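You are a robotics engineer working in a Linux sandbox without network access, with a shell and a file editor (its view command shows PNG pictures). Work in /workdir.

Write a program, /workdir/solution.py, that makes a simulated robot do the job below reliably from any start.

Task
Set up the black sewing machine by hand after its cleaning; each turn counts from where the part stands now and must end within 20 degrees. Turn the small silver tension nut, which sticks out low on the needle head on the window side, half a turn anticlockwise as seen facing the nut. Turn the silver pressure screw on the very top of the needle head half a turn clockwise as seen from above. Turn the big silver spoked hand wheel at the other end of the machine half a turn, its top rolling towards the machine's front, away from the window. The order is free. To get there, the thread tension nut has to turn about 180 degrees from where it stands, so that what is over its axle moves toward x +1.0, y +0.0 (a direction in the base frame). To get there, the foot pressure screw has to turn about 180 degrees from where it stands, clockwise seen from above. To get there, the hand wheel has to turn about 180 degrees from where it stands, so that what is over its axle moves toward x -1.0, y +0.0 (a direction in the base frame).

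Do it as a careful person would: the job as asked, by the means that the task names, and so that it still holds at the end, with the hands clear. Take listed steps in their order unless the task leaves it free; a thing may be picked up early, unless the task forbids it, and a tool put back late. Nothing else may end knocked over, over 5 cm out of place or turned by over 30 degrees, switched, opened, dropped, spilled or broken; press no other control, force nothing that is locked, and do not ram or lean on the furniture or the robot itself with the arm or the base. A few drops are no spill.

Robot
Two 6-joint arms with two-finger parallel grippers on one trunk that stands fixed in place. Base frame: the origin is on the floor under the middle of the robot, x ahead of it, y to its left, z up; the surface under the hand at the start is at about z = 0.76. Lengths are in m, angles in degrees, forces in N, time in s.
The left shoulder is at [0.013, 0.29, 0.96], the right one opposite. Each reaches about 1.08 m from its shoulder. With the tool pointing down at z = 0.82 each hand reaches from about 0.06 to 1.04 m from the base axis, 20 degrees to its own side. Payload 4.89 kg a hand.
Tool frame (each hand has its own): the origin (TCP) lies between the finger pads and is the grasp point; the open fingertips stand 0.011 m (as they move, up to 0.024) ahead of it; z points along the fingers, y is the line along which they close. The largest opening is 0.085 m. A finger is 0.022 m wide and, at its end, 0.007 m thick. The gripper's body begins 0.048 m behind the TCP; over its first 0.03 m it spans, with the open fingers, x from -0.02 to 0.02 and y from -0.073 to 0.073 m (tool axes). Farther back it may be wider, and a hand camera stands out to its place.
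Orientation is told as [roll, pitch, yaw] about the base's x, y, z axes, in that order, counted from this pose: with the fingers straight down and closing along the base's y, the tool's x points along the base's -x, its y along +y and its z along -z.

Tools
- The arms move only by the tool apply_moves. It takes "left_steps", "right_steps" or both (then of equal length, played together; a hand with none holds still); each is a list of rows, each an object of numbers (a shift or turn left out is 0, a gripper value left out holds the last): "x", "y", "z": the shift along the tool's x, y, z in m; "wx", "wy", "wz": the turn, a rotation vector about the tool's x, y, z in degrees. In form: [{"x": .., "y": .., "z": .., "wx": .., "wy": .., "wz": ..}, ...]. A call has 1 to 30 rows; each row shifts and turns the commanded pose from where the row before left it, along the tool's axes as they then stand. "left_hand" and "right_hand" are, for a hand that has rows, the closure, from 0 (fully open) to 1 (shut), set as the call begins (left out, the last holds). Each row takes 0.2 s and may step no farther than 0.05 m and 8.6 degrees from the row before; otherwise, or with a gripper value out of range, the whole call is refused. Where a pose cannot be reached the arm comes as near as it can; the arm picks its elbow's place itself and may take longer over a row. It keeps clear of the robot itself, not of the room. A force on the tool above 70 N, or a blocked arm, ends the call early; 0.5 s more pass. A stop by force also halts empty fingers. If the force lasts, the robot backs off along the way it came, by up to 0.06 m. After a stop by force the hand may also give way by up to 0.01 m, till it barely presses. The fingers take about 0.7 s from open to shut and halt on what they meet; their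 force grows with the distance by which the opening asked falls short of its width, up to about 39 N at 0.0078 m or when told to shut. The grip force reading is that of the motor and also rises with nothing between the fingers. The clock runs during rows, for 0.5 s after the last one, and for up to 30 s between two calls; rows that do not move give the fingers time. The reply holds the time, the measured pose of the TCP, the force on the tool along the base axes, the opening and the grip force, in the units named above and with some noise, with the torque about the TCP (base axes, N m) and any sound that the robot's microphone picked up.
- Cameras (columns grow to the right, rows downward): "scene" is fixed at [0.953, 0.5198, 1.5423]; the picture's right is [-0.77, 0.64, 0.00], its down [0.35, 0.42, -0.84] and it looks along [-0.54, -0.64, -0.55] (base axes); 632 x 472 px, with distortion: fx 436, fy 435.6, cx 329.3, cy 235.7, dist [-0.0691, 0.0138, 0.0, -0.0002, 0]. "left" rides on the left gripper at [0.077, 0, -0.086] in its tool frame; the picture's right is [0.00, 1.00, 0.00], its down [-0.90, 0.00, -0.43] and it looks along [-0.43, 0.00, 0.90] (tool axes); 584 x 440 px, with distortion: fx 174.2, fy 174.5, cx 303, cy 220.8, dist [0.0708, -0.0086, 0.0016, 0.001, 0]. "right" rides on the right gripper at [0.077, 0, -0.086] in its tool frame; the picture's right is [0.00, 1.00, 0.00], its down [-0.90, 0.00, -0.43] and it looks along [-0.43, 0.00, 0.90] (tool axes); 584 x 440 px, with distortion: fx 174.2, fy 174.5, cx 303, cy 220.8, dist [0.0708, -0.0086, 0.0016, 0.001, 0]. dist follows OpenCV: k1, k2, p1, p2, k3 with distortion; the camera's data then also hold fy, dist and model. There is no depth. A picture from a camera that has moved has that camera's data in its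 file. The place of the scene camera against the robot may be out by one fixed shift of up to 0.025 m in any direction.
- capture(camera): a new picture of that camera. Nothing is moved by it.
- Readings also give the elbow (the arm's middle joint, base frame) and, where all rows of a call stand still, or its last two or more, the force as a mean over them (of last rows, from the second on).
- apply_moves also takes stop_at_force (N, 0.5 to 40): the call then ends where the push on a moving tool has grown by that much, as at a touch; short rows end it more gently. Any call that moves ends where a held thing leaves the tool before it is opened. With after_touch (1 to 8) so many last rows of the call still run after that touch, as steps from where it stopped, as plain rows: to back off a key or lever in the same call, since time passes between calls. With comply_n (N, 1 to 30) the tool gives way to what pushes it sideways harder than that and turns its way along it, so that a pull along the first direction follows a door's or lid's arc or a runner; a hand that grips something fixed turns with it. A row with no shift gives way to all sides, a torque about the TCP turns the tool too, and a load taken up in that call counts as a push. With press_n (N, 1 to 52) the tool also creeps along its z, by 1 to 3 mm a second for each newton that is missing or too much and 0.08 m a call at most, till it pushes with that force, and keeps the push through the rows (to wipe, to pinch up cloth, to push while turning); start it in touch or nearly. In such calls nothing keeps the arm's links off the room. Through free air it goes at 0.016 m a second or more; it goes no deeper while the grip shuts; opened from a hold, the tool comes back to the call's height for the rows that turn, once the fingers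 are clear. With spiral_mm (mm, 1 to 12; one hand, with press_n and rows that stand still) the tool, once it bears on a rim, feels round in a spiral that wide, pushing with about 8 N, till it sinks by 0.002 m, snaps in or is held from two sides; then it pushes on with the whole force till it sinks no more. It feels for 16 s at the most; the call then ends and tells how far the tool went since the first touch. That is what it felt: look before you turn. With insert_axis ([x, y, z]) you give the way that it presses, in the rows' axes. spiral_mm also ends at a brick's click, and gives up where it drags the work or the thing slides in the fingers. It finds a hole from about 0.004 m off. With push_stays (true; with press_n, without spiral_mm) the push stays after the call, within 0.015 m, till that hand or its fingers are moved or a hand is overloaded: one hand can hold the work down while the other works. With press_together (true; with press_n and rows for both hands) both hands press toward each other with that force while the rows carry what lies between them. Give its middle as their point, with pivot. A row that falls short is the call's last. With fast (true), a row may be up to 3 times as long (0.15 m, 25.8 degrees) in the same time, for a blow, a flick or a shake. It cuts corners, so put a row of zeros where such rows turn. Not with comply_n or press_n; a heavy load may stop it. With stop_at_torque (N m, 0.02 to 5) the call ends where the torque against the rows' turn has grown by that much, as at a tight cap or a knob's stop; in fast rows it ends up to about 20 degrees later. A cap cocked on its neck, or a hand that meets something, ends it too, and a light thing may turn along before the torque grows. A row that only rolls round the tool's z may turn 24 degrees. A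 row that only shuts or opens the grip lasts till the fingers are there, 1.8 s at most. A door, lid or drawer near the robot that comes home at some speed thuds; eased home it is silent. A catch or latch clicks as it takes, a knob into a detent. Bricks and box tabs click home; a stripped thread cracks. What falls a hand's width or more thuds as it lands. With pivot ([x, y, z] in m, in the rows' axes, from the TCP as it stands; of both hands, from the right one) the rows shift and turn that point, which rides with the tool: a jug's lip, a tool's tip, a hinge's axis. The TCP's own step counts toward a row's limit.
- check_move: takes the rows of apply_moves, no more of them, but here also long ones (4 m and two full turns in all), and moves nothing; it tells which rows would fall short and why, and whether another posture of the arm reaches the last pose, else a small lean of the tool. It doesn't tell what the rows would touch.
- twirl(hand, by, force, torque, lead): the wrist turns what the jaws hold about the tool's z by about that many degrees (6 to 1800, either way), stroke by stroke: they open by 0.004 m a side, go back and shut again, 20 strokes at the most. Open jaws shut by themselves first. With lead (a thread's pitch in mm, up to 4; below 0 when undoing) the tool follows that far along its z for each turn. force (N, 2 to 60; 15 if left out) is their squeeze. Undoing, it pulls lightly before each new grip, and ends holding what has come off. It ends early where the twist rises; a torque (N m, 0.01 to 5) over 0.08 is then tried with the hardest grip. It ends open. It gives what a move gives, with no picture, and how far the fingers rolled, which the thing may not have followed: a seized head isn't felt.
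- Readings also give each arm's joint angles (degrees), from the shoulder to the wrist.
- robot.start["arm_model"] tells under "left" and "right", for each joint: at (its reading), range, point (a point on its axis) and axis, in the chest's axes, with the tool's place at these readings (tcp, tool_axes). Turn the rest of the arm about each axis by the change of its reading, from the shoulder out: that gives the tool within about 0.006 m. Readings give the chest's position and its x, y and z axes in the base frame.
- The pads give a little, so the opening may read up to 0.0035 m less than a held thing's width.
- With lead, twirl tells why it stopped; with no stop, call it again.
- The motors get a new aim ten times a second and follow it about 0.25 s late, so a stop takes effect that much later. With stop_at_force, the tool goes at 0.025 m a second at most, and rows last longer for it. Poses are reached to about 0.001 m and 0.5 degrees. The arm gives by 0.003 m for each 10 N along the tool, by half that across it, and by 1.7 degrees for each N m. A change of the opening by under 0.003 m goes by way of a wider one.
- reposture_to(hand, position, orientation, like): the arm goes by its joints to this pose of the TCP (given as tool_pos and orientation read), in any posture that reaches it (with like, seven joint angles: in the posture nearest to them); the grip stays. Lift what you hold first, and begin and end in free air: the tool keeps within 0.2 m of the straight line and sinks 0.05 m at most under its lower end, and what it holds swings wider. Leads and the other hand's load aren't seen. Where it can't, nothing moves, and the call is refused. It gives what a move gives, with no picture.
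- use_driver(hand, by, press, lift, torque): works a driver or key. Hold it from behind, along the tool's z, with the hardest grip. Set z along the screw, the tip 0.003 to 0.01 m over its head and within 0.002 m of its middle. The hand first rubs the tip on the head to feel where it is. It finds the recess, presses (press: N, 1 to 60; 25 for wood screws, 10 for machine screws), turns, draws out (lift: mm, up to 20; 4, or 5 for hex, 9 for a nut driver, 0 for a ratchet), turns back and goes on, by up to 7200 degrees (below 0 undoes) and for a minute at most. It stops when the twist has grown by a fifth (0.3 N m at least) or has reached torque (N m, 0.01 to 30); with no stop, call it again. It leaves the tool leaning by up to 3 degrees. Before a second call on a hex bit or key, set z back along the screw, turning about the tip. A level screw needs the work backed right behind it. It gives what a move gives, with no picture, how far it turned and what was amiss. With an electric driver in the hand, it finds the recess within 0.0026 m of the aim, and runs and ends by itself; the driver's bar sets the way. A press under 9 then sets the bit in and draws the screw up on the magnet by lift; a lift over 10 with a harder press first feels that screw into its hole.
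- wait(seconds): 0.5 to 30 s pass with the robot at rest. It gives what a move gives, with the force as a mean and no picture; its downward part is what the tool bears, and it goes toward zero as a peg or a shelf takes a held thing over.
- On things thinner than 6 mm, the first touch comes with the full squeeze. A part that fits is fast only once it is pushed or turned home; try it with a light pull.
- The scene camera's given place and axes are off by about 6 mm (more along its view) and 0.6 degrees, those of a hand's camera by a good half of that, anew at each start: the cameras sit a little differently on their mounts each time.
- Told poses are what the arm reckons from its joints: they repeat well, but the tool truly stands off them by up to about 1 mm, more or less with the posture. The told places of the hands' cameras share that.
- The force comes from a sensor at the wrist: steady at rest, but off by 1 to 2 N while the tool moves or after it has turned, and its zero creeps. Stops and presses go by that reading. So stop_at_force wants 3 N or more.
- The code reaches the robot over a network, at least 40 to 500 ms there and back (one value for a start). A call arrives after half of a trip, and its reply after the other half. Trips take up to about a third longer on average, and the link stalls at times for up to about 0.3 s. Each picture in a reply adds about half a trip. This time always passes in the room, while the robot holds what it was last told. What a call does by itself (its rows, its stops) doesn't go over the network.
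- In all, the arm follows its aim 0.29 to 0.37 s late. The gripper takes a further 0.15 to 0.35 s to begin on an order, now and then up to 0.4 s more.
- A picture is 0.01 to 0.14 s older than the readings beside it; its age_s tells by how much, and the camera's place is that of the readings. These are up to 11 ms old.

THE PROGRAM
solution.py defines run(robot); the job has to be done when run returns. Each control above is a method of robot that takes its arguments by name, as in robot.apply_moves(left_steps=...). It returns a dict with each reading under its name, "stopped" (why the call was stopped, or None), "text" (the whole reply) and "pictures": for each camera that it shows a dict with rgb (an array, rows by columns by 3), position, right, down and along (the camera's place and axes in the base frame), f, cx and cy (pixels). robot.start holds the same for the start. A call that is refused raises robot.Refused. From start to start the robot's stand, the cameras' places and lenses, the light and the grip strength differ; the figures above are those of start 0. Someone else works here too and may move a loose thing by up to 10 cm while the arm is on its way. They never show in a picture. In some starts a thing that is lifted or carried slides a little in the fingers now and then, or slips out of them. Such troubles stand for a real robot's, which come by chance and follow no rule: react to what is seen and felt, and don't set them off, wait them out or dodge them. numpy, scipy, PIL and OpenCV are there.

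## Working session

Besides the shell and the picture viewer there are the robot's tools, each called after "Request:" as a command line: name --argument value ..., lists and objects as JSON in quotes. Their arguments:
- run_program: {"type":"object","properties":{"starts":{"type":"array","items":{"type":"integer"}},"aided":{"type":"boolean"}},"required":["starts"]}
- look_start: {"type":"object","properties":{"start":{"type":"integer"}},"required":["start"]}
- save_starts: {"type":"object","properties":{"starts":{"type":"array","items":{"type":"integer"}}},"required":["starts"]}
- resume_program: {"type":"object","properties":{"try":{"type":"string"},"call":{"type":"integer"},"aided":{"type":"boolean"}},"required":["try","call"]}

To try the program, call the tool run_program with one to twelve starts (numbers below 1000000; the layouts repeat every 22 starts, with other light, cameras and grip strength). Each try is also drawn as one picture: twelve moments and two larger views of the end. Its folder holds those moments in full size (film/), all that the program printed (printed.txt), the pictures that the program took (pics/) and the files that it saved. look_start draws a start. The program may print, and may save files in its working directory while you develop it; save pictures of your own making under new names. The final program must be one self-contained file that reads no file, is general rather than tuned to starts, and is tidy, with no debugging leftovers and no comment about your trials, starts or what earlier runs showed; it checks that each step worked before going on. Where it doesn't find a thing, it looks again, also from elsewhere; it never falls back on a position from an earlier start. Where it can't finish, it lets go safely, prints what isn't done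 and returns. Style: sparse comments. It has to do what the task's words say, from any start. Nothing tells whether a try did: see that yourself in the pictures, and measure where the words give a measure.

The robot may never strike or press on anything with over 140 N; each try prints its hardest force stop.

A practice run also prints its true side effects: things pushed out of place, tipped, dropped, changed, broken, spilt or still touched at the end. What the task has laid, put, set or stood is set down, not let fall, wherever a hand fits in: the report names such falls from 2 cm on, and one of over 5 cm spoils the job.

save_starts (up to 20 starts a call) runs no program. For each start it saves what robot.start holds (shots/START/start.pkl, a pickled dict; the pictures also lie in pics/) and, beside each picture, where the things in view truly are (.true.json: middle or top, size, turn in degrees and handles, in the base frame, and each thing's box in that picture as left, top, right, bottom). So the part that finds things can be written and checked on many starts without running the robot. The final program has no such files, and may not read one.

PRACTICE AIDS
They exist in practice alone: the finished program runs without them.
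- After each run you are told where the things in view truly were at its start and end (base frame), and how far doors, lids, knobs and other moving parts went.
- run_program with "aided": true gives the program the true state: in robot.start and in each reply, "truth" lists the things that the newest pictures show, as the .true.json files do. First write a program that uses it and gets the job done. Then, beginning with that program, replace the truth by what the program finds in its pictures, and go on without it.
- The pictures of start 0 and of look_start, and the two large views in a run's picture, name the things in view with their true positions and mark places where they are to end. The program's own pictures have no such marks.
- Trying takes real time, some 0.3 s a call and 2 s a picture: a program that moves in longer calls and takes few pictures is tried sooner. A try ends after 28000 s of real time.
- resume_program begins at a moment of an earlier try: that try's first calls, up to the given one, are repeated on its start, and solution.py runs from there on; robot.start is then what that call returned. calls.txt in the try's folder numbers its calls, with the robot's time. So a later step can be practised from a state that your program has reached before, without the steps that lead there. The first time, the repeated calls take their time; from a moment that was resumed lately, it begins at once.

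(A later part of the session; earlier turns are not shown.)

Request:
resume_program --try "runs/018_start101" --call 131

```text
start 101: the program ran to its end; ended at 226 s after 0 calls; force stops 0; side effects: tension nut is still touched; picture: runs/020_start101/film.png
truly, at the start (base frame, m): thread tension nut middle [0.741, 0.041, 0.912], turned to 0.0 degrees (shut 0.0, open 240.0); foot pressure screw middle [0.714, 0.011, 1.018], turned to 0.0 degrees (shut 0.0, open 240.0); hand wheel middle [0.7, -0.303, 0.978], turned to 0.0 degrees (shut 0.0, open 360.0); bobbin winder middle [0.682, -0.267, 1.026], slid to -0.0 (shut 0.0, open 0.006); winder spindle shaft middle [0.7, -0.28, 1.036], turned to 0.0 degrees (shut 0.0, open 360.0); red thread spool middle [0.701, -0.21, 1.033], turned -90.0 degrees; clutch knob middle [0.7, -0.318, 0.978], turned to 0.0 degrees (shut 0.0, open 70.0); stitch length lever middle [0.649, -0.221, 0.908], slid to 0.027 (shut 0.0, open 0.041)
truly, at the end (base frame, m): foot pressure screw middle [0.714, 0.011, 1.018], turned to 180.4 degrees (shut 0.0, open 240.0); hand wheel middle [0.7, -0.303, 0.978], turned to 178.4 degrees (shut 0.0, open 360.0); presser foot middle [0.712, 0.01, 0.902], slid to 0.0085 (shut 0.0, open 0.011); presser foot lever middle [0.766, 0.007, 0.946], turned to 67.4 degrees (shut 0.0, open 70.0); needle bar middle [0.697, 0.01, 0.928], slid to 0.027 (shut -0.001, open 0.028); slide plate middle [0.694, 0.063, 0.827], slid to 0.0 (shut 0.0, open 0.058); sewing machine middle [0.713, -0.147, 0.913], turned to -0.0 degrees (shut 0.0, open 48.0); sewing machine base middle [0.705, -0.126, 0.792], turned -90.0 degrees; stitch length lever middle [0.649, -0.221, 0.908],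 slid to 0.0267 (shut 0.0, open 0.041); red thread spool middle [0.701, -0.21, 1.033], turned -90.0 degrees; bed latch middle [0.604, -0.229, 0.83], turned to 0.0 degrees (shut 0.0, open 90.0); white bobbin middle [1.063, 0.088, 0.77], turned -90.0 degrees; blue bobbin middle [1.063, 0.037, 0.77], turned -90.0 degrees; bobbin winder middle [0.682, -0.267, 1.026], slid to -0.0 (shut 0.0, open 0.006); remote control middle [0.63, 0.37, 0.769], turned -84.0 degrees; black bobbin middle [1.063, -0.018, 0.77], turned -90.0 degrees
truly, parts that move: thread tension nut turns from 0 (shut) to 240 (open) degrees: 0 at the start, 0 to 119.5 on the way, 119.5 at the end; foot pressure screw turns from 0 (shut) to 240 (open) degrees: 0 at the start, 0 to 180.4 on the way, 180.4 at the end; hand wheel turns from 0 (shut) to 360 (open) degrees: 0 at the start, -0.6 to 178.4 on the way, 178.4 at the end; bobbin winder slides from 0 (shut) to 6 (open) mm: -0 at the start, -0 to -0 on the way, -0 at the end; winder spindle shaft turns from 0 (shut) to 360 (open) degrees: 0 at the start, 0 to 0 on the way, 0 at the end; clutch knob turns from 0 (shut) to 70 (open) degrees: 0 at the start, 0 to 0 on the way, 0 at the end; stitch length lever slides from 0 (shut) to 41 (open) mm: 27 at the start, 26.7 to 27 on the way, 26.7 at the end; sewing machine turns from 0 (shut) to 48 (open) degrees: -0 at the start, -0 to -0 on the way, -0 at the end
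225.9 0.0112 [-1.6, 47.0, 0.0, 87.4, 105.4, 3.2, 86.0]
```

Request:
resume_program --try "runs/018_start101" --call 133

```text
start 101: the program ran to its end; ended at 231 s after 0 calls; force stops 0; side effects: none; picture: runs/021_start101/film.png
truly, at the start (base frame, m): thread tension nut middle [0.741, 0.041, 0.912], turned to 0.0 degrees (shut 0.0, open 240.0); foot pressure screw middle [0.714, 0.011, 1.018], turned to 0.0 degrees (shut 0.0, open 240.0); hand wheel middle [0.7, -0.303, 0.978], turned to 0.0 degrees (shut 0.0, open 360.0); bobbin winder middle [0.682, -0.267, 1.026], slid to -0.0 (shut 0.0, open 0.006); winder spindle shaft middle [0.7, -0.28, 1.036], turned to 0.0 degrees (shut 0.0, open 360.0); red thread spool middle [0.701, -0.21, 1.033], turned -90.0 degrees; clutch knob middle [0.7, -0.318, 0.978], turned to 0.0 degrees (shut 0.0, open 70.0); stitch length lever middle [0.649, -0.221, 0.908], slid to 0.027 (shut 0.0, open 0.041)
truly, at the end (base frame, m): thread tension nut middle [0.741, 0.041, 0.912], turned to 119.6 degrees (shut 0.0, open 240.0); foot pressure screw middle [0.714, 0.011, 1.018], turned to 180.4 degrees (shut 0.0, open 240.0); hand wheel middle [0.7, -0.303, 0.978], turned to 178.4 degrees (shut 0.0, open 360.0); presser foot middle [0.712, 0.01, 0.902], slid to 0.0085 (shut 0.0, open 0.011); take-up lever middle [0.723, 0.014, 0.949], slid to 0.0378 (shut -0.001, open 0.04); presser foot lever middle [0.766, 0.007, 0.946], turned to 67.4 degrees (shut 0.0, open 70.0); needle bar middle [0.697, 0.01, 0.928], slid to 0.027 (shut -0.001, open 0.028); slide plate middle [0.694, 0.063, 0.827], slid to 0.0 (shut 0.0, open 0.058); feed dog middle [0.697, 0.01, 0.825], slid to 0.0 (shut -0.003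, open 0.005); sewing machine middle [0.713, -0.147, 0.913], turned to -0.0 degrees (shut 0.0, open 48.0); sewing machine base middle [0.705, -0.126, 0.792], turned -90.0 degrees; stitch length lever middle [0.649, -0.221, 0.908], slid to 0.0267 (shut 0.0, open 0.041); red thread spool middle [0.701, -0.21, 1.033], turned -90.0 degrees; bed latch middle [0.604, -0.229, 0.83], turned to 0.0 degrees (shut 0.0, open 90.0); bobbin winder middle [0.682, -0.267, 1.026], slid to -0.0 (shut 0.0, open 0.006); white bobbin middle [1.063, 0.088, 0.77], turned -90.0 degrees
truly, parts that move: thread tension nut turns from 0 (shut) to 240 (open) degrees: 0 at the start, 0 to 119.6 on the way, 119.6 at the end; foot pressure screw turns from 0 (shut) to 240 (open) degrees: 0 at the start, 0 to 180.4 on the way, 180.4 at the end; hand wheel turns from 0 (shut) to 360 (open) degrees: 0 at the start, 0 to 178.4 on the way, 178.4 at the end; bobbin winder slides from 0 (shut) to 6 (open) mm: -0 at the start, -0 to -0 on the way, -0 at the end; winder spindle shaft turns from 0 (shut) to 360 (open) degrees: 0 at the start, 0 to 0 on the way, 0 at the end; clutch knob turns from 0 (shut) to 70 (open) degrees: 0 at the start, 0 to 0 on the way, 0 at the end; stitch length lever slides from 0 (shut) to 41 (open) mm: 27 at the start, 26.7 to 27 on the way, 26.7 at the end; presser foot slides from 0 (shut) to 11 (open) mm: 8.5 at the start, 8.5 to 8.5 on the way, 8.5 at the end
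231.0 0.0194 [-1.7, 47.1, 0.0, 88.4, 110.4, 3.2, -24.8]
```

Request:
resume_program --try "runs/018_start101" --call 134

```text
start 101: the program ran to its end; ended at 233 s after 0 calls; force stops 0; side effects: tension nut is still touched; picture: runs/022_start101/film.png
truly, at the start (base frame, m): thread tension nut middle [0.741, 0.041, 0.912], turned to 0.0 degrees (shut 0.0, open 240.0); foot pressure screw middle [0.714, 0.011, 1.018], turned to 0.0 degrees (shut 0.0, open 240.0); hand wheel middle [0.7, -0.303, 0.978], turned to 0.0 degrees (shut 0.0, open 360.0); bobbin winder middle [0.682, -0.267, 1.026], slid to -0.0 (shut 0.0, open 0.006); winder spindle shaft middle [0.7, -0.28, 1.036], turned to 0.0 degrees (shut 0.0, open 360.0); red thread spool middle [0.701, -0.21, 1.033], turned -90.0 degrees; clutch knob middle [0.7, -0.318, 0.978], turned to 0.0 degrees (shut 0.0, open 70.0); stitch length lever middle [0.649, -0.221, 0.908], slid to 0.027 (shut 0.0, open 0.041)
truly, at the end (base frame, m): thread tension nut middle [0.741, 0.041, 0.912], turned to 123.8 degrees (shut 0.0, open 240.0); foot pressure screw middle [0.714, 0.011, 1.018], turned to 180.4 degrees (shut 0.0, open 240.0); hand wheel middle [0.7, -0.303, 0.978], turned to 178.4 degrees (shut 0.0, open 360.0); presser foot middle [0.712, 0.01, 0.902], slid to 0.0085 (shut 0.0, open 0.011); take-up lever middle [0.723, 0.014, 0.949], slid to 0.0378 (shut -0.001, open 0.04); presser foot lever middle [0.766, 0.007, 0.946], turned to 67.4 degrees (shut 0.0, open 70.0); needle bar middle [0.697, 0.01, 0.928], slid to 0.027 (shut -0.001, open 0.028); slide plate middle [0.694, 0.063, 0.827], slid to 0.0 (shut 0.0, open 0.058); feed dog middle [0.697, 0.01, 0.825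], slid to 0.0 (shut -0.003, open 0.005); sewing machine middle [0.713, -0.147, 0.913], turned to -0.0 degrees (shut 0.0, open 48.0); sewing machine base middle [0.705, -0.126, 0.792], turned -90.0 degrees; stitch length lever middle [0.649, -0.221, 0.908], slid to 0.0267 (shut 0.0, open 0.041); red thread spool middle [0.701, -0.21, 1.033], turned -90.0 degrees; bed latch middle [0.604, -0.229, 0.83], turned to 0.0 degrees (shut 0.0, open 90.0); white bobbin middle [1.063, 0.088, 0.77], turned -90.0 degrees; blue bobbin middle [1.063, 0.037, 0.77], turned -90.0 degrees
truly, parts that move: thread tension nut turns from 0 (shut) to 240 (open) degrees: 0 at the start, 0 to 123.8 on the way, 123.8 at the end; foot pressure screw turns from 0 (shut) to 240 (open) degrees: 0 at the start, 0 to 180.4 on the way, 180.4 at the end; hand wheel turns from 0 (shut) to 360 (open) degrees: 0 at the start, 0 to 178.4 on the way, 178.4 at the end; bobbin winder slides from 0 (shut) to 6 (open) mm: -0 at the start, -0 to -0 on the way, -0 at the end; winder spindle shaft turns from 0 (shut) to 360 (open) degrees: 0 at the start, 0 to 0 on the way, 0 at the end; clutch knob turns from 0 (shut) to 70 (open) degrees: 0 at the start, 0 to 0 on the way, 0 at the end; stitch length lever slides from 0 (shut) to 41 (open) mm: 27 at the start, 26.7 to 27 on the way, 26.7 at the end; presser foot slides from 0 (shut) to 11 (open) mm: 8.5 at the start, 8.5 to 8.5 on the way, 8.5 at the end
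233.4 0.0112 [-1.7, 47.1, 0.0, 88.5, 110.8, 3.4, -24.5]
```

```bash
cd /workdir && cp final.py solution.py && cmp final.py solution.py && python3 -m pyflakes solution.py 2>&1 | head; python3 -c "import solution; print('imports ok')"; sed -n '280,305p;430,502p' solution.py
```

```text
python3.13: No module named pyflakes
imports ok
        self.way_out.append(pose)
        self.go(pose)

    def grip(self, opening):
        self.follow([self.aim], **{f"{self.side}_hand": 1 - opening / WIDE_OPEN})
        return self.read("grip_width")

    def roll_room(self, axle):
        """Degrees that the wrist can still roll the way the part has to turn."""
        model = self.robot.start["arm_model"][self.side]
        sense = np.sign(axle.sense * np.dot(model["axis"][-1], model["tool_axes"][2]))
        return max(sense * (limit - self.read("joint angles")[-1]) for limit in model["range"][-1]) - 5

    def views(self, axle, depth):
        self.go(axle.pose(0, depth))
        pics = [self.look()]
        far = min(90, self.roll_room(axle))
        for start, end in ((0, far), (far, -90)):
            if not self.follow(axle.arc(start, end, depth)):
                raise Trouble("the hand could not roll")
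            pics.append(self.look())
        return pics

    def feel(self, axle, angle, face, slack):
        """Touches a face expected at that depth with shut fingertips and moves the axle's centre to match."""
        start = axle.pose(angle, face - slack - 0.005)

    def measure_head(self, arm, attempt):
        """Finds the screw's top by sight and touch, and with it the needle head and the camera's mounting error."""
        self.mount_error = None
        self.locate(arm, SCREW + [-0.02 * attempt, -0.03 * attempt, 0.13])
        # Only near this roll do the fingers fit between the needle bar and the face plate.
        axle = Axle(self.at(SCREW), rot(Z, self.yaw + 25) @ DOWN, 1)
        pics = arm.views(axle, -0.026 - 0.008 * attempt)
        axle.centre = agree(pics, find_screw(pics, axle.centre), X, Y)
        arm.feel(axle, 0, 0, 0.008)
        places = find_screw(pics, axle.centre)
        axle.centre = agree(pics, places, X, Y)
        self.origin = axle.centre - self.axes @ SCREW
        self.mount_error = np.mean([pic["tool_axes"].T @ (p - axle.centre) for pic, p in zip(pics, places)], 0)
        return axle

    def ratchet(self, part, arm, axle, swing, widths, step, torque):
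        """Turns a straddled part by as many strokes as the swing to either side and the wrist's range call for."""
        while (todo := self.left_to_turn(part)) > 2:
            arm.follow(axle.arc(axle.angle(arm.aim), -swing, GRIP_DEPTH), stop_at_torque=torque)
            end = min(swing, axle.angle(arm.aim) + min(todo, arm.roll_room(axle)))
            turned, held = arm.stroke(axle, end, GRIP_DEPTH, widths, step, stop_at_torque=torque)
            self.turned[part] += turned
            if not held or turned < min(todo, swing) / 2:
                raise Trouble("the part does not follow the fingers")

    def turn_screw(self, arm, attempt):
        axle = self.measure_head(arm, attempt)
        arm.straddle(axle, 0, 0, GRIP_DEPTH, 0.0225)
        self.ratchet("pressure screw", arm, axle, swing=6 - attempt, widths=(0.015, 0.0195), step=4, torque=0.2)

    def turn_nut(self, arm, attempt):
        if attempt or self.mount_error is None:
            self.measure_head(arm, attempt)
            arm.withdraw()
        arm.go_via((self.at(NUT + [0, 0.12, 0.17]), rot(Z, self.yaw + 90) @ DOWN))
        # A slight downward lean keeps the wrist out of its stretched, singular posture.
        axle = Axle(self.at(NUT), self.axes @ rot(X, 3) @ frame(-Y, Z), -1)
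        arm.grip(0.04)
        arm.go_via(axle.pose(0, -0.07))
        pics = arm.views(axle, -0.02 - 0.005 * attempt)
        axle.centre = find_nut(pics, axle.centre, self.axes, self.mount_error)
        arm.feel(axle, -90, -STUD_STANDS_OUT, 0.007)
        arm.straddle(axle, -90, -STUD_STANDS_OUT, GRIP_DEPTH, 0.02)
        self.ratchet("tension nut", arm, axle, swing=90, widths=(0.009, 0.0135), step=6.1, torque=0.4)


def set_up(machine, part, turn, arm):
    for attempt in range(4):
        try:
            turn(arm, attempt)
            arm.withdraw()
            if abs(machine.left_to_turn(part)) <= TOLERANCE:
                print(f"{part}: turned {machine.turned[part]:.0f} degrees")
                return
        except (Trouble, machine.robot.Refused) as trouble:
            print(f"{part}: {trouble}")
            arm.withdraw()
            arm.settle()
    print(f"NOT DONE: the {part}, turned about {machine.turned[part]:.0f} of {HALF_TURN} degrees")


def run(robot):
    left, right = Arm(robot, "left"), Arm(robot, "right")
    machine = Machine(robot)
    # The wheel comes first: it lowers the needle bar, which stands beside the screw.
    set_up(machine, "hand wheel", machine.turn_wheel, right)
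    right.park()
    set_up(machine, "pressure screw", machine.turn_screw, left)
    set_up(machine, "tension nut", machine.turn_nut, left)
    left.park()
```

Request:
run_program --starts '[200,201,202,203,204,205,206,207,208,209,210,211]' --aided false

```text
start 200: the program ran to its end; ended at 250 s after 133 calls; force stops 0; side effects: none; picture: runs/023_start200/film.png
truly, at the start (base frame, m): thread tension nut middle [0.741, 0.091, 0.912], turned to 0.0 degrees (shut 0.0, open 240.0); foot pressure screw middle [0.714, 0.061, 1.018], turned to 0.0 degrees (shut 0.0, open 240.0); hand wheel middle [0.7, -0.253, 0.978], turned to 0.0 degrees (shut 0.0, open 360.0); bobbin winder middle [0.682, -0.217, 1.026], slid to -0.0 (shut 0.0, open 0.006); red thread spool middle [0.701, -0.16, 1.033], turned -90.0 degrees; winder spindle shaft middle [0.7, -0.23, 1.036], turned to 0.0 degrees (shut 0.0, open 360.0)
truly, at the end (base frame, m): thread tension nut middle [0.741, 0.091, 0.912], turned to 176.1 degrees (shut 0.0, open 240.0); foot pressure screw middle [0.714, 0.061, 1.018], turned to 180.7 degrees (shut 0.0, open 240.0); hand wheel middle [0.7, -0.253, 0.978], turned to 178.1 degrees (shut 0.0, open 360.0); bobbin winder middle [0.682, -0.217, 1.026], slid to -0.0 (shut 0.0, open 0.006); red thread spool middle [0.701, -0.16, 1.033], turned -90.0 degrees; winder spindle shaft middle [0.7, -0.23, 1.036], turned to 0.0 degrees (shut 0.0, open 360.0)
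truly, parts that move: thread tension nut turns from 0 (shut) to 240 (open) degrees: 0 at the start, 0 to 176.2 on the way, 176.1 at the end; foot pressure screw turns from 0 (shut) to 240 (open) degrees: 0 at the start, 0 to 180.7 on the way, 180.7 at the end; hand wheel turns from 0 (shut) to 360 (open) degrees: 0 at the start, -0.6 to 178.1 on the way, 178.1 at the end; bobbin winder slides from 0 (shut) to 6 (open) mm: -0 at the start, -0 to -0 on the way, -0 at the end; winder spindle shaft turns from 0 (shut) to 360 (open) degrees: 0 at the start, 0 to 0 on the way, 0 at the end; clutch knob turns from 0 (shut) to 70 (open) degrees: 0 at the start, 0 to 0 on the way, 0 at the end; stitch length lever slides from 0 (shut) to 41 (open) mm: 27 at the start, 26.7 to 27 on the way, 26.7 at the end; sewing machine turns from 0 (shut) to 48 (open) degrees: -0 at the start, -0 to -0 on the way, -0 at the end
hand wheel: turned 178 degrees
pressure screw: turned 180 degrees
tension nut: turned 180 degrees

start 201: the program ran to its end; ended at 270 s after 133 calls; force stops 0; side effects: none; picture: runs/023_start201/film.png
truly, at the start (base frame, m): thread tension nut middle [0.691, 0.091, 0.912], turned to 0.0 degrees (shut 0.0, open 240.0); foot pressure screw middle [0.664, 0.061, 1.018], turned to 0.0 degrees (shut 0.0, open 240.0); hand wheel middle [0.65, -0.253, 0.978], turned to 0.0 degrees (shut 0.0, open 360.0); bobbin winder middle [0.632, -0.217, 1.026], slid to -0.0 (shut 0.0, open 0.006); red thread spool middle [0.651, -0.16, 1.033], turned -90.0 degrees; winder spindle shaft middle [0.65, -0.23, 1.036], turned to 0.0 degrees (shut 0.0, open 360.0); clutch knob middle [0.65, -0.268, 0.978], turned to 0.0 degrees (shut 0.0, open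 70.0)
truly, at the end (base frame, m): thread tension nut middle [0.691, 0.091, 0.912], turned to 176.9 degrees (shut 0.0, open 240.0); foot pressure screw middle [0.664, 0.061, 1.018], turned to 179.5 degrees (shut 0.0, open 240.0); hand wheel middle [0.65, -0.253, 0.978], turned to 179.1 degrees (shut 0.0, open 360.0); bobbin winder middle [0.632, -0.217, 1.026], slid to -0.0 (shut 0.0, open 0.006); red thread spool middle [0.651, -0.16, 1.033], turned -90.0 degrees; winder spindle shaft middle [0.65, -0.23, 1.036], turned to 0.0 degrees (shut 0.0, open 360.0)
truly, parts that move: thread tension nut turns from 0 (shut) to 240 (open) degrees: 0 at the start, 0 to 176.9 on the way, 176.9 at the end; foot pressure screw turns from 0 (shut) to 240 (open) degrees: 0 at the start, 0 to 179.5 on the way, 179.5 at the end; hand wheel turns from 0 (shut) to 360 (open) degrees: 0 at the start, -0.2 to 179.1 on the way, 179.1 at the end; bobbin winder slides from 0 (shut) to 6 (open) mm: -0 at the start, -0 to -0 on the way, -0 at the end; winder spindle shaft turns from 0 (shut) to 360 (open) degrees: 0 at the start, 0 to 0 on the way, 0 at the end; clutch knob turns from 0 (shut) to 70 (open) degrees: 0 at the start, 0 to 0 on the way, 0 at the end; stitch length lever slides from 0 (shut) to 41 (open) mm: 27 at the start, 26.7 to 27 on the way, 26.7 at the end; sewing machine turns from 0 (shut) to 48 (open) degrees: -0 at the start, -0 to -0 on the way, -0 at the end
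hand wheel: turned 179 degrees
pressure screw: turned 179 degrees
tension nut: turned 180 degrees

start 202: the program ran to its end; ended at 241 s after 133 calls; force stops 0; side effects: none; picture: runs/023_start202/film.png
truly, at the start (base frame, m): thread tension nut middle [0.741, 0.041, 0.912], turned to 0.0 degrees (shut 0.0, open 240.0); foot pressure screw middle [0.714, 0.011, 1.018], turned to 0.0 degrees (shut 0.0, open 240.0); hand wheel middle [0.7, -0.303, 0.978], turned to 0.0 degrees (shut 0.0, open 360.0); bobbin winder middle [0.682, -0.267, 1.026], slid to -0.0 (shut 0.0, open 0.006); winder spindle shaft middle [0.7, -0.28, 1.036], turned to 0.0 degrees (shut 0.0, open 360.0); red thread spool middle [0.701, -0.21, 1.033], turned -90.0 degrees; clutch knob middle [0.7, -0.318, 0.978], turned to 0.0 degrees (shut 0.0, open 70.0)
truly, at the end (base frame, m): thread tension nut middle [0.741, 0.041, 0.912], turned to 175.4 degrees (shut 0.0, open 240.0); foot pressure screw middle [0.714, 0.011, 1.018], turned to 180.6 degrees (shut 0.0, open 240.0); hand wheel middle [0.7, -0.303, 0.978], turned to 181.0 degrees (shut 0.0, open 360.0); bobbin winder middle [0.682, -0.267, 1.026], slid to -0.0 (shut 0.0, open 0.006); winder spindle shaft middle [0.7, -0.28, 1.036], turned to -0.0 degrees (shut 0.0, open 360.0); red thread spool middle [0.701, -0.21, 1.033], turned -90.0 degrees
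truly, parts that move: thread tension nut turns from 0 (shut) to 240 (open) degrees: 0 at the start, 0 to 175.4 on the way, 175.4 at the end; foot pressure screw turns from 0 (shut) to 240 (open) degrees: 0 at the start, 0 to 180.6 on the way, 180.6 at the end; hand wheel turns from 0 (shut) to 360 (open) degrees: 0 at the start, 0 to 181 on the way, 181 at the end; bobbin winder slides from 0 (shut) to 6 (open) mm: -0 at the start, -0 to -0 on the way, -0 at the end; winder spindle shaft turns from 0 (shut) to 360 (open) degrees: 0 at the start, 0 to 0 on the way, -0 at the end; clutch knob turns from 0 (shut) to 70 (open) degrees: 0 at the start, 0 to 0 on the way, 0 at the end; motor pulley turns from 0 (shut) to 360 (open) degrees: 0 at the start, 0 to 610.8 on the way, 610.7 at the end; stitch length lever slides from 0 (shut) to 41 (open) mm: 27 at the start, 26.7 to 27 on the way, 26.7 at the end
hand wheel: turned 181 degrees
pressure screw: turned 180 degrees
tension nut: turned 180 degrees

start 203: the program ran to its end; ended at 235 s after 133 calls; force stops 0; side effects: none; picture: runs/023_start203/film.png
truly, at the start (base frame, m): foot pressure screw middle [0.714, 0.061, 1.018], turned to 0.0 degrees (shut 0.0, open 240.0); hand wheel middle [0.7, -0.253, 0.978], turned to 0.0 degrees (shut 0.0, open 360.0); bobbin winder middle [0.682, -0.217, 1.026], slid to -0.0 (shut 0.0, open 0.006); red thread spool middle [0.701, -0.16, 1.033], turned -90.0 degrees; winder spindle shaft middle [0.7, -0.23, 1.036], turned to 0.0 degrees (shut 0.0, open 360.0)
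truly, at the end (base frame, m): thread tension nut middle [0.741, 0.091, 0.912], turned to 176.0 degrees (shut 0.0, open 240.0); foot pressure screw middle [0.714, 0.061, 1.018], turned to 180.8 degrees (shut 0.0, open 240.0); hand wheel middle [0.7, -0.253, 0.978], turned to 178.8 degrees (shut 0.0, open 360.0); bobbin winder middle [0.682, -0.217, 1.026], slid to -0.0 (shut 0.0, open 0.006); red thread spool middle [0.701, -0.16, 1.033], turned -90.0 degrees; winder spindle shaft middle [0.7, -0.23, 1.036], turned to -0.0 degrees (shut 0.0, open 360.0)
truly, parts that move: foot pressure screw turns from 0 (shut) to 240 (open) degrees: 0 at the start, 0 to 180.8 on the way, 180.8 at the end; hand wheel turns from 0 (shut) to 360 (open) degrees: 0 at the start, -0.2 to 178.8 on the way, 178.8 at the end; bobbin winder slides from 0 (shut) to 6 (open) mm: -0 at the start, -0 to -0 on the way, -0 at the end; winder spindle shaft turns from 0 (shut) to 360 (open) degrees: 0 at the start, 0 to 0 on the way, -0 at the end; clutch knob turns from 0 (shut) to 70 (open) degrees: 0 at the start, 0 to 0 on the way, 0 at the end; stitch length lever slides from 0 (shut) to 41 (open) mm: 27 at the start, 26.7 to 27 on the way, 26.7 at the end; sewing machine turns from 0 (shut) to 48 (open) degrees: -0 at the start, -0 to -0 on the way, -0 at the end; accessory box lid turns from 0 (shut) to 125 (open) degrees: -0 at the start, -0 to -0 on the way, -0 at the end
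hand wheel: turned 179 degrees
pressure screw: turned 180 degrees
tension nut: turned 180 degrees

start 204: the program ran to its end; ended at 236 s after 133 calls; force stops 0; side effects: none; picture: runs/023_start204/film.png
truly, at the start (base frame, m): thread tension nut middle [0.691, 0.091, 0.912], turned to 0.0 degrees (shut 0.0, open 240.0); foot pressure screw middle [0.664, 0.061, 1.018], turned to 0.0 degrees (shut 0.0, open 240.0); hand wheel middle [0.65, -0.253, 0.978], turned to 0.0 degrees (shut 0.0, open 360.0); needle bar middle [0.647, 0.06, 0.955], slid to 0.0 (shut -0.001, open 0.028); bobbin winder middle [0.632, -0.217, 1.026], slid to -0.0 (shut 0.0, open 0.006); red thread spool middle [0.651, -0.16, 1.033], turned -90.0 degrees; winder spindle shaft middle [0.65, -0.23, 1.036], turned to 0.0 degrees (shut 0.0, open 360.0); presser foot lever middle [0.716, 0.057, 0.946], turned to 68.0 degrees (shut 0.0, open 70.0); presser foot middle [0.662, 0.06, 0.902], slid to 0.0085 (shut 0.0, open 0.011)
truly, at the end (base frame, m): thread tension nut middle [0.691, 0.091, 0.912], turned to 176.5 degrees (shut 0.0, open 240.0); foot pressure screw middle [0.664, 0.061, 1.018], turned to 179.7 degrees (shut 0.0, open 240.0); hand wheel middle [0.65, -0.253, 0.978], turned to 177.9 degrees (shut 0.0, open 360.0); bobbin winder middle [0.632, -0.217, 1.026], slid to -0.0 (shut 0.0, open 0.006); take-up lever middle [0.673, 0.064, 0.949], slid to 0.0378 (shut -0.001, open 0.04); needle bar middle [0.647, 0.06, 0.928], slid to 0.027 (shut -0.001, open 0.028); red thread spool middle [0.651, -0.16, 1.033], turned -90.0 degrees; winder spindle shaft middle [0.65, -0.23, 1.036], turned to 0.0 degrees (shut 0.0, open 360.0); presser foot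 lever middle [0.716, 0.057, 0.946], turned to 67.4 degrees (shut 0.0, open 70.0); presser foot middle [0.662, 0.06, 0.902], slid to 0.0085 (shut 0.0, open 0.011)
truly, parts that move: thread tension nut turns from 0 (shut) to 240 (open) degrees: 0 at the start, 0 to 176.5 on the way, 176.5 at the end; foot pressure screw turns from 0 (shut) to 240 (open) degrees: 0 at the start, 0 to 179.7 on the way, 179.7 at the end; hand wheel turns from 0 (shut) to 360 (open) degrees: 0 at the start, -0.4 to 177.9 on the way, 177.9 at the end; needle bar slides from -1 (shut) to 28 (open) mm: 0 at the start, 0 to 27 on the way, 27 at the end; bobbin winder slides from 0 (shut) to 6 (open) mm: -0 at the start, -0 to -0 on the way, -0 at the end; winder spindle shaft turns from 0 (shut) to 360 (open) degrees: 0 at the start, 0 to 0 on the way, 0 at the end; presser foot lever turns from 0 (shut) to 70 (open) degrees: 68 at the start, 67.4 to 68.4 on the way, 67.4 at the end; presser foot slides from 0 (shut) to 11 (open) mm: 8.5 at the start, 8.5 to 8.6 on the way, 8.5 at the end
hand wheel: turned 177 degrees
pressure screw: turned 179 degrees
tension nut: turned 180 degrees

start 205: the program ran to its end; ended at 241 s after 133 calls; force stops 0; side effects: none; picture: runs/023_start205/film.png
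truly, at the start (base frame, m): thread tension nut middle [0.741, 0.041, 0.912], turned to 0.0 degrees (shut 0.0, open 240.0); foot pressure screw middle [0.714, 0.011, 1.018], turned to 0.0 degrees (shut 0.0, open 240.0); hand wheel middle [0.7, -0.303, 0.978], turned to 0.0 degrees (shut 0.0, open 360.0); bobbin winder middle [0.682, -0.267, 1.026], slid to -0.0 (shut 0.0, open 0.006); winder spindle shaft middle [0.7, -0.28, 1.036], turned to 0.0 degrees (shut 0.0, open 360.0); red thread spool middle [0.701, -0.21, 1.033], turned -90.0 degrees; clutch knob middle [0.7, -0.318, 0.978], turned to 0.0 degrees (shut 0.0, open 70.0)
truly, at the end (base frame, m): thread tension nut middle [0.741, 0.041, 0.912], turned to 176.3 degrees (shut 0.0, open 240.0); foot pressure screw middle [0.714, 0.011, 1.018], turned to 178.9 degrees (shut 0.0, open 240.0); hand wheel middle [0.7, -0.303, 0.978], turned to 180.6 degrees (shut 0.0, open 360.0); bobbin winder middle [0.682, -0.267, 1.026], slid to -0.0 (shut 0.0, open 0.006); winder spindle shaft middle [0.7, -0.28, 1.036], turned to -0.0 degrees (shut 0.0, open 360.0); red thread spool middle [0.701, -0.21, 1.033], turned -90.0 degrees
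truly, parts that move: thread tension nut turns from 0 (shut) to 240 (open) degrees: 0 at the start, 0 to 176.3 on the way, 176.3 at the end; foot pressure screw turns from 0 (shut) to 240 (open) degrees: 0 at the start, 0 to 178.9 on the way, 178.9 at the end; hand wheel turns from 0 (shut) to 360 (open) degrees: 0 at the start, 0 to 180.6 on the way, 180.6 at the end; bobbin winder slides from 0 (shut) to 6 (open) mm: -0 at the start, -0 to -0 on the way, -0 at the end; winder spindle shaft turns from 0 (shut) to 360 (open) degrees: 0 at the start, 0 to 0 on the way, -0 at the end; clutch knob turns from 0 (shut) to 70 (open) degrees: 0 at the start, 0 to 0 on the way, 0 at the end; stitch length lever slides from 0 (shut) to 41 (open) mm: 27 at the start, 26.7 to 27 on the way, 26.7 at the end; sewing machine turns from 0 (shut) to 48 (open) degrees: -0 at the start, -0 to -0 on the way, -0 at the end
hand wheel: turned 181 degrees
pressure screw: turned 178 degrees
tension nut: turned 180 degrees

start 206: the program ran to its end; ended at 230 s after 133 calls; force stops 0; side effects: none; picture: runs/023_start206/film.png
truly, at the start (base frame, m): thread tension nut middle [0.741, 0.091, 0.912], turned to 0.0 degrees (shut 0.0, open 240.0); foot pressure screw middle [0.714, 0.061, 1.018], turned to 0.0 degrees (shut 0.0, open 240.0); hand wheel middle [0.7, -0.253, 0.978], turned to 0.0 degrees (shut 0.0, open 360.0); bobbin winder middle [0.682, -0.217, 1.026], slid to -0.0 (shut 0.0, open 0.006); winder spindle shaft middle [0.7, -0.23, 1.036], turned to 0.0 degrees (shut 0.0, open 360.0); red thread spool middle [0.701, -0.16, 1.033], turned -90.0 degrees; clutch knob middle [0.7, -0.268, 0.978], turned to 0.0 degrees (shut 0.0, open 70.0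); stitch length lever middle [0.649, -0.171, 0.908], slid to 0.027 (shut 0.0, open 0.041)
truly, at the end (base frame, m): thread tension nut middle [0.741, 0.091, 0.912], turned to 176.8 degrees (shut 0.0, open 240.0); foot pressure screw middle [0.714, 0.061, 1.018], turned to 180.2 degrees (shut 0.0, open 240.0); hand wheel middle [0.7, -0.253, 0.978], turned to 178.3 degrees (shut 0.0, open 360.0); bobbin winder middle [0.682, -0.217, 1.026], slid to -0.0 (shut 0.0, open 0.006); winder spindle shaft middle [0.7, -0.23, 1.036], turned to 0.0 degrees (shut 0.0, open 360.0); red thread spool middle [0.701, -0.16, 1.033], turned -90.0 degrees; clutch knob middle [0.7, -0.268, 0.978], turned to 0.0 degrees (shut 0.0, open 70.0); stitch length lever middle [0.649, -0.171, 0.908], slid to 0.0267 (shut 0.0, open 0.041)
truly, parts that move: thread tension nut turns from 0 (shut) to 240 (open) degrees: 0 at the start, 0 to 176.8 on the way, 176.8 at the end; foot pressure screw turns from 0 (shut) to 240 (open) degrees: 0 at the start, 0 to 180.2 on the way, 180.2 at the end; hand wheel turns from 0 (shut) to 360 (open) degrees: 0 at the start, -0.4 to 178.3 on the way, 178.3 at the end; bobbin winder slides from 0 (shut) to 6 (open) mm: -0 at the start, -0 to -0 on the way, -0 at the end; winder spindle shaft turns from 0 (shut) to 360 (open) degrees: 0 at the start, 0 to 0 on the way, 0 at the end; clutch knob turns from 0 (shut) to 70 (open) degrees: 0 at the start, 0 to 0 on the way, 0 at the end; stitch length lever slides from 0 (shut) to 41 (open) mm: 27 at the start, 26.7 to 27 on the way, 26.7 at the end; sewing machine turns from 0 (shut) to 48 (open) degrees: -0 at the start, -0 to -0 on the way, -0 at the end
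hand wheel: turned 178 degrees
pressure screw: turned 179 degrees
tension nut: turned 180 degrees

start 207: the program ran to its end; ended at 278 s after 137 calls; force stops 0; side effects: none; picture: runs/023_start207/film.png
truly, at the start (base frame, m): thread tension nut middle [0.691, 0.091, 0.912], turned to 0.0 degrees (shut 0.0, open 240.0); foot pressure screw middle [0.664, 0.061, 1.018], turned to 0.0 degrees (shut 0.0, open 240.0); hand wheel middle [0.65, -0.253, 0.978], turned to 0.0 degrees (shut 0.0, open 360.0); bobbin winder middle [0.632, -0.217, 1.026], slid to -0.0 (shut 0.0, open 0.006); red thread spool middle [0.651, -0.16, 1.033], turned -90.0 degrees; winder spindle shaft middle [0.65, -0.23, 1.036], turned to 0.0 degrees (shut 0.0, open 360.0); clutch knob middle [0.65, -0.268, 0.978], turned to 0.0 degrees (shut 0.0, open 70.0); stitch length lever middle [0.599, -0.171, 0.908], slid to 0.027 (shut 0.0, open 0.041)
truly, at the end (base frame, m): thread tension nut middle [0.691, 0.091, 0.912], turned to 176.8 degrees (shut 0.0, open 240.0); foot pressure screw middle [0.664, 0.061, 1.018], turned to 181.8 degrees (shut 0.0, open 240.0); hand wheel middle [0.65, -0.253, 0.978], turned to 179.9 degrees (shut 0.0, open 360.0); bobbin winder middle [0.632, -0.217, 1.026], slid to -0.0 (shut 0.0, open 0.006); red thread spool middle [0.651, -0.16, 1.033], turned -90.0 degrees; winder spindle shaft middle [0.65, -0.23, 1.036], turned to -0.0 degrees (shut 0.0, open 360.0); clutch knob middle [0.65, -0.268, 0.978], turned to 0.0 degrees (shut 0.0, open 70.0); stitch length lever middle [0.599, -0.171, 0.908], slid to 0.0267 (shut 0.0, open 0.041)
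truly, parts that move: thread tension nut turns from 0 (shut) to 240 (open) degrees: 0 at the start, 0 to 176.8 on the way, 176.8 at the end; foot pressure screw turns from 0 (shut) to 240 (open) degrees: 0 at the start, 0 to 181.8 on the way, 181.8 at the end; hand wheel turns from 0 (shut) to 360 (open) degrees: 0 at the start, -0.1 to 179.9 on the way, 179.9 at the end; bobbin winder slides from 0 (shut) to 6 (open) mm: -0 at the start, -0 to -0 on the way, -0 at the end; winder spindle shaft turns from 0 (shut) to 360 (open) degrees: 0 at the start, 0 to 0 on the way, -0 at the end; clutch knob turns from 0 (shut) to 70 (open) degrees: 0 at the start, 0 to 0 on the way, 0 at the end; stitch length lever slides from 0 (shut) to 41 (open) mm: 27 at the start, 26.7 to 27 on the way, 26.7 at the end; motor pulley turns from 0 (shut) to 360 (open) degrees: 0 at the start, -0.5 to 607.1 on the way, 607.1 at the end
hand wheel: turned 180 degrees
pressure screw: turned 180 degrees
tension nut: turned 180 degrees

start 208: the program ran to its end; ended at 246 s after 133 calls; force stops 0; side effects: none; picture: runs/023_start208/film.png
truly, at the start (base frame, m): thread tension nut middle [0.741, 0.041, 0.912], turned to 0.0 degrees (shut 0.0, open 240.0); foot pressure screw middle [0.714, 0.011, 1.018], turned to 0.0 degrees (shut 0.0, open 240.0); hand wheel middle [0.7, -0.303, 0.978], turned to 0.0 degrees (shut 0.0, open 360.0)
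truly, at the end (base frame, m): thread tension nut middle [0.741, 0.041, 0.912], turned to 177.9 degrees (shut 0.0, open 240.0); foot pressure screw middle [0.714, 0.011, 1.018], turned to 174.8 degrees (shut 0.0, open 240.0); hand wheel middle [0.7, -0.303, 0.978], turned to 181.3 degrees (shut 0.0, open 360.0)
truly, parts that move: thread tension nut turns from 0 (shut) to 240 (open) degrees: 0 at the start, 0 to 177.9 on the way, 177.9 at the end; foot pressure screw turns from 0 (shut) to 240 (open) degrees: 0 at the start, 0 to 174.8 on the way, 174.8 at the end; hand wheel turns from 0 (shut) to 360 (open) degrees: 0 at the start, -0.2 to 181.3 on the way, 181.3 at the end; winder spindle shaft turns from 0 (shut) to 360 (open) degrees: 0 at the start, 0 to 0 on the way, -0 at the end; bobbin winder slides from 0 (shut) to 6 (open) mm: -0 at the start, -0 to -0 on the way, -0 at the end; clutch knob turns from 0 (shut) to 70 (open) degrees: 0 at the start, 0 to 0 on the way, 0 at the end; motor pulley turns from 0 (shut) to 360 (open) degrees: 0 at the start, -0.6 to 611.8 on the way, 611.8 at the end; stitch length lever slides from 0 (shut) to 41 (open) mm: 27 at the start, 26.7 to 27 on the way, 26.7 at the end
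hand wheel: turned 181 degrees
pressure screw: turned 178 degrees
tension nut: turned 180 degrees

start 209: the program ran to its end; ended at 244 s after 133 calls; force stops 0; side effects: none; picture: runs/023_start209/film.png
truly, at the start (base frame, m): thread tension nut middle [0.741, 0.091, 0.912], turned to 0.0 degrees (shut 0.0, open 240.0); foot pressure screw middle [0.714, 0.061, 1.018], turned to 0.0 degrees (shut 0.0, open 240.0); hand wheel middle [0.7, -0.253, 0.978], turned to 0.0 degrees (shut 0.0, open 360.0); bobbin winder middle [0.682, -0.217, 1.026], slid to -0.0 (shut 0.0, open 0.006); red thread spool middle [0.701, -0.16, 1.033], turned -90.0 degrees; winder spindle shaft middle [0.7, -0.23, 1.036], turned to 0.0 degrees (shut 0.0, open 360.0); needle bar middle [0.697, 0.06, 0.955], slid to 0.0 (shut -0.001, open 0.028)
truly, at the end (base frame, m): thread tension nut middle [0.741, 0.091, 0.912], turned to 176.1 degrees (shut 0.0, open 240.0); foot pressure screw middle [0.714, 0.061, 1.018], turned to 177.0 degrees (shut 0.0, open 240.0); hand wheel middle [0.7, -0.253, 0.978], turned to 178.9 degrees (shut 0.0, open 360.0); bobbin winder middle [0.682, -0.217, 1.026], slid to -0.0 (shut 0.0, open 0.006); red thread spool middle [0.701, -0.16, 1.033], turned -90.0 degrees; winder spindle shaft middle [0.7, -0.23, 1.036], turned to -0.0 degrees (shut 0.0, open 360.0)
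truly, parts that move: thread tension nut turns from 0 (shut) to 240 (open) degrees: 0 at the start, 0 to 176.2 on the way, 176.1 at the end; foot pressure screw turns from 0 (shut) to 240 (open) degrees: 0 at the start, 0 to 177 on the way, 177 at the end; hand wheel turns from 0 (shut) to 360 (open) degrees: 0 at the start, -0.2 to 178.9 on the way, 178.9 at the end; bobbin winder slides from 0 (shut) to 6 (open) mm: -0 at the start, -0 to -0 on the way, -0 at the end; winder spindle shaft turns from 0 (shut) to 360 (open) degrees: 0 at the start, 0 to 0 on the way, -0 at the end; needle bar slides from -1 (shut) to 28 (open) mm: 0 at the start, 0 to 27 on the way, 27 at the end; clutch knob turns from 0 (shut) to 70 (open) degrees: 0 at the start, 0 to 0 on the way, 0 at the end; motor pulley turns from 0 (shut) to 360 (open) degrees: 0 at the start, -0.8 to 603.6 on the way, 603.6 at the end
hand wheel: turned 179 degrees
pressure screw: turned 178 degrees
tension nut: turned 180 degrees

start 210: the program ran to its end; ended at 260 s after 133 calls; force stops 0; side effects: none; picture: runs/023_start210/film.png
truly, at the start (base frame, m): thread tension nut middle [0.691, 0.091, 0.912], turned to 0.0 degrees (shut 0.0, open 240.0); foot pressure screw middle [0.664, 0.061, 1.018], turned to 0.0 degrees (shut 0.0, open 240.0); hand wheel middle [0.65, -0.253, 0.978], turned to 0.0 degrees (shut 0.0, open 360.0); needle bar middle [0.647, 0.06, 0.955], slid to 0.0 (shut -0.001, open 0.028); bobbin winder middle [0.632, -0.217, 1.026], slid to -0.0 (shut 0.0, open 0.006); red thread spool middle [0.651, -0.16, 1.033], turned -90.0 degrees; winder spindle shaft middle [0.65, -0.23, 1.036], turned to 0.0 degrees (shut 0.0, open 360.0); presser foot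 lever middle [0.716, 0.057, 0.946], turned to 68.0 degrees (shut 0.0, open 70.0); presser foot middle [0.662, 0.06, 0.902], slid to 0.0085 (shut 0.0, open 0.011)
truly, at the end (base frame, m): thread tension nut middle [0.691, 0.091, 0.912], turned to 175.9 degrees (shut 0.0, open 240.0); foot pressure screw middle [0.664, 0.061, 1.018], turned to 180.8 degrees (shut 0.0, open 240.0); hand wheel middle [0.65, -0.253, 0.978], turned to 179.0 degrees (shut 0.0, open 360.0); bobbin winder middle [0.632, -0.217, 1.026], slid to -0.0 (shut 0.0, open 0.006); red thread spool middle [0.651, -0.16, 1.033], turned -90.0 degrees; winder spindle shaft middle [0.65, -0.23, 1.036], turned to -0.0 degrees (shut 0.0, open 360.0); take-up lever middle [0.673, 0.064, 0.949], slid to 0.0378 (shut -0.001, open 0.04); needle bar middle [0.647, 0.06, 0.928], slid to 0.027 (shut -0.001, open 0.028); presser foot lever middle [0.716, 0.057, 0.946], turned to 67.4 degrees (shut 0.0, open 70.0); presser foot middle [0.662, 0.06, 0.902], slid to 0.0085 (shut 0.0, open 0.011)
truly, parts that move: thread tension nut turns from 0 (shut) to 240 (open) degrees: 0 at the start, 0 to 175.9 on the way, 175.9 at the end; foot pressure screw turns from 0 (shut) to 240 (open) degrees: 0 at the start, 0 to 180.8 on the way, 180.8 at the end; hand wheel turns from 0 (shut) to 360 (open) degrees: 0 at the start, -0.2 to 179 on the way, 179 at the end; needle bar slides from -1 (shut) to 28 (open) mm: 0 at the start, 0 to 27 on the way, 27 at the end; bobbin winder slides from 0 (shut) to 6 (open) mm: -0 at the start, -0 to -0 on the way, -0 at the end; winder spindle shaft turns from 0 (shut) to 360 (open) degrees: 0 at the start, 0 to 0 on the way, -0 at the end; presser foot lever turns from 0 (shut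) to 70 (open) degrees: 68 at the start, 67.4 to 68.4 on the way, 67.4 at the end; presser foot slides from 0 (shut) to 11 (open) mm: 8.5 at the start, 8.5 to 8.6 on the way, 8.5 at the end
hand wheel: turned 179 degrees
pressure screw: turned 178 degrees
tension nut: turned 180 degrees

start 211: the program ran to its end; ended at 248 s after 133 calls; force stops 0; side effects: none; picture: runs/023_start211/film.png
truly, at the start (base frame, m): thread tension nut middle [0.741, 0.041, 0.912], turned to 0.0 degrees (shut 0.0, open 240.0); foot pressure screw middle [0.714, 0.011, 1.018], turned to 0.0 degrees (shut 0.0, open 240.0); hand wheel middle [0.7, -0.303, 0.978], turned to 0.0 degrees (shut 0.0, open 360.0); bobbin winder middle [0.682, -0.267, 1.026], slid to -0.0 (shut 0.0, open 0.006); red thread spool middle [0.701, -0.21, 1.033], turned -90.0 degrees; winder spindle shaft middle [0.7, -0.28, 1.036], turned to 0.0 degrees (shut 0.0, open 360.0); clutch knob middle [0.7, -0.318, 0.978], turned to 0.0 degrees (shut 0.0, open 70.0); stitch length lever middle [0.649, -0.221, 0.908], slid to 0.027 (shut 0.0, open 0.041)
truly, at the end (base frame, m): thread tension nut middle [0.741, 0.041, 0.912], turned to 178.4 degrees (shut 0.0, open 240.0); foot pressure screw middle [0.714, 0.011, 1.018], turned to 181.7 degrees (shut 0.0, open 240.0); hand wheel middle [0.7, -0.303, 0.978], turned to 181.3 degrees (shut 0.0, open 360.0); bobbin winder middle [0.682, -0.267, 1.026], slid to -0.0 (shut 0.0, open 0.006); red thread spool middle [0.701, -0.21, 1.033], turned -90.0 degrees; winder spindle shaft middle [0.7, -0.28, 1.036], turned to -0.0 degrees (shut 0.0, open 360.0); stitch length lever middle [0.649, -0.221, 0.908], slid to 0.0267 (shut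 0.0, open 0.041)
truly, parts that move: thread tension nut turns from 0 (shut) to 240 (open) degrees: 0 at the start, 0 to 178.5 on the way, 178.4 at the end; foot pressure screw turns from 0 (shut) to 240 (open) degrees: 0 at the start, 0 to 181.8 on the way, 181.7 at the end; hand wheel turns from 0 (shut) to 360 (open) degrees: 0 at the start, 0 to 181.4 on the way, 181.3 at the end; bobbin winder slides from 0 (shut) to 6 (open) mm: -0 at the start, -0 to -0 on the way, -0 at the end; winder spindle shaft turns from 0 (shut) to 360 (open) degrees: 0 at the start, 0 to 0 on the way, -0 at the end; clutch knob turns from 0 (shut) to 70 (open) degrees: 0 at the start, 0 to 0 on the way, 0 at the end; stitch length lever slides from 0 (shut) to 41 (open) mm: 27 at the start, 26.7 to 27 on the way, 26.7 at the end; sewing machine turns from 0 (shut) to 48 (open) degrees: -0 at the start, -0 to -0 on the way, -0 at the end
hand wheel: turned 181 degrees
pressure screw: turned 180 degrees
tension nut: turned 180 degrees
```

```bash
cd /workdir && cmp solution.py final.py && cmp solution.py runs/023_start208/solution.py && echo "same file as tried" && grep -nE "open\(|pickle|truth|imread|np\.load" solution.py; grep -n "#" solution.py; cat runs/023_start2*/printed.txt | grep -v ": turned" | head
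```

```text
same file as tried
17:# The machine's build, from the middle of its base's top; x to the window, y to the needle head.
29:# Hand places for a search, given for the left hand.
416:        # Start in the gap between two spokes that keeps the hand's camera over the axle, away from the bed.
435:        # Only near this roll do the fingers fit between the needle bar and the face plate.
466:        # A slight downward lean keeps the wrist out of its stretched, singular posture.
495:    # The wheel comes first: it lowers the needle bar, which stands beside the screw.
```

View /workdir/runs/023_start208/film.png

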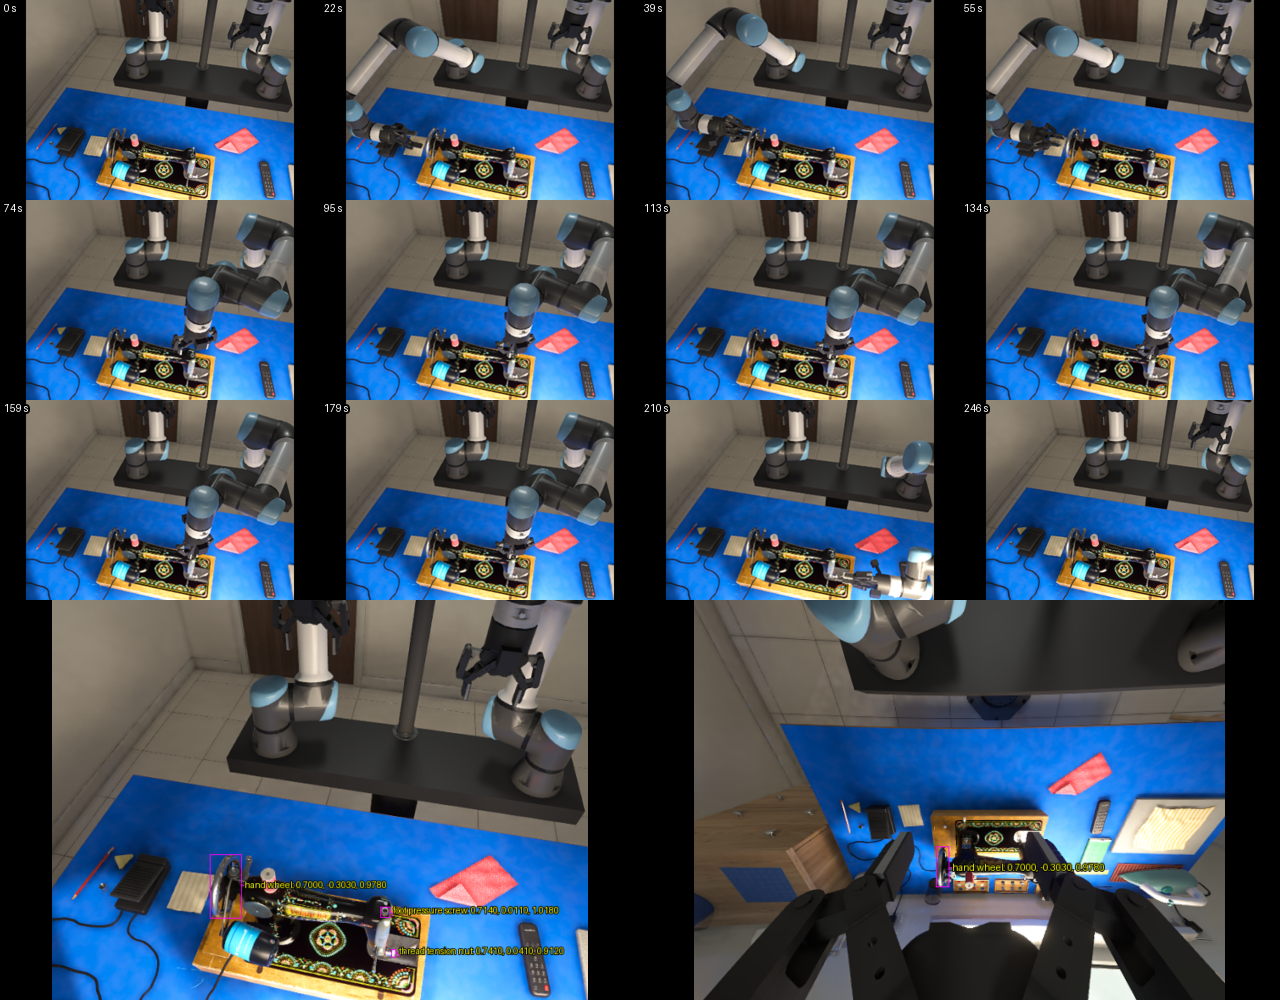

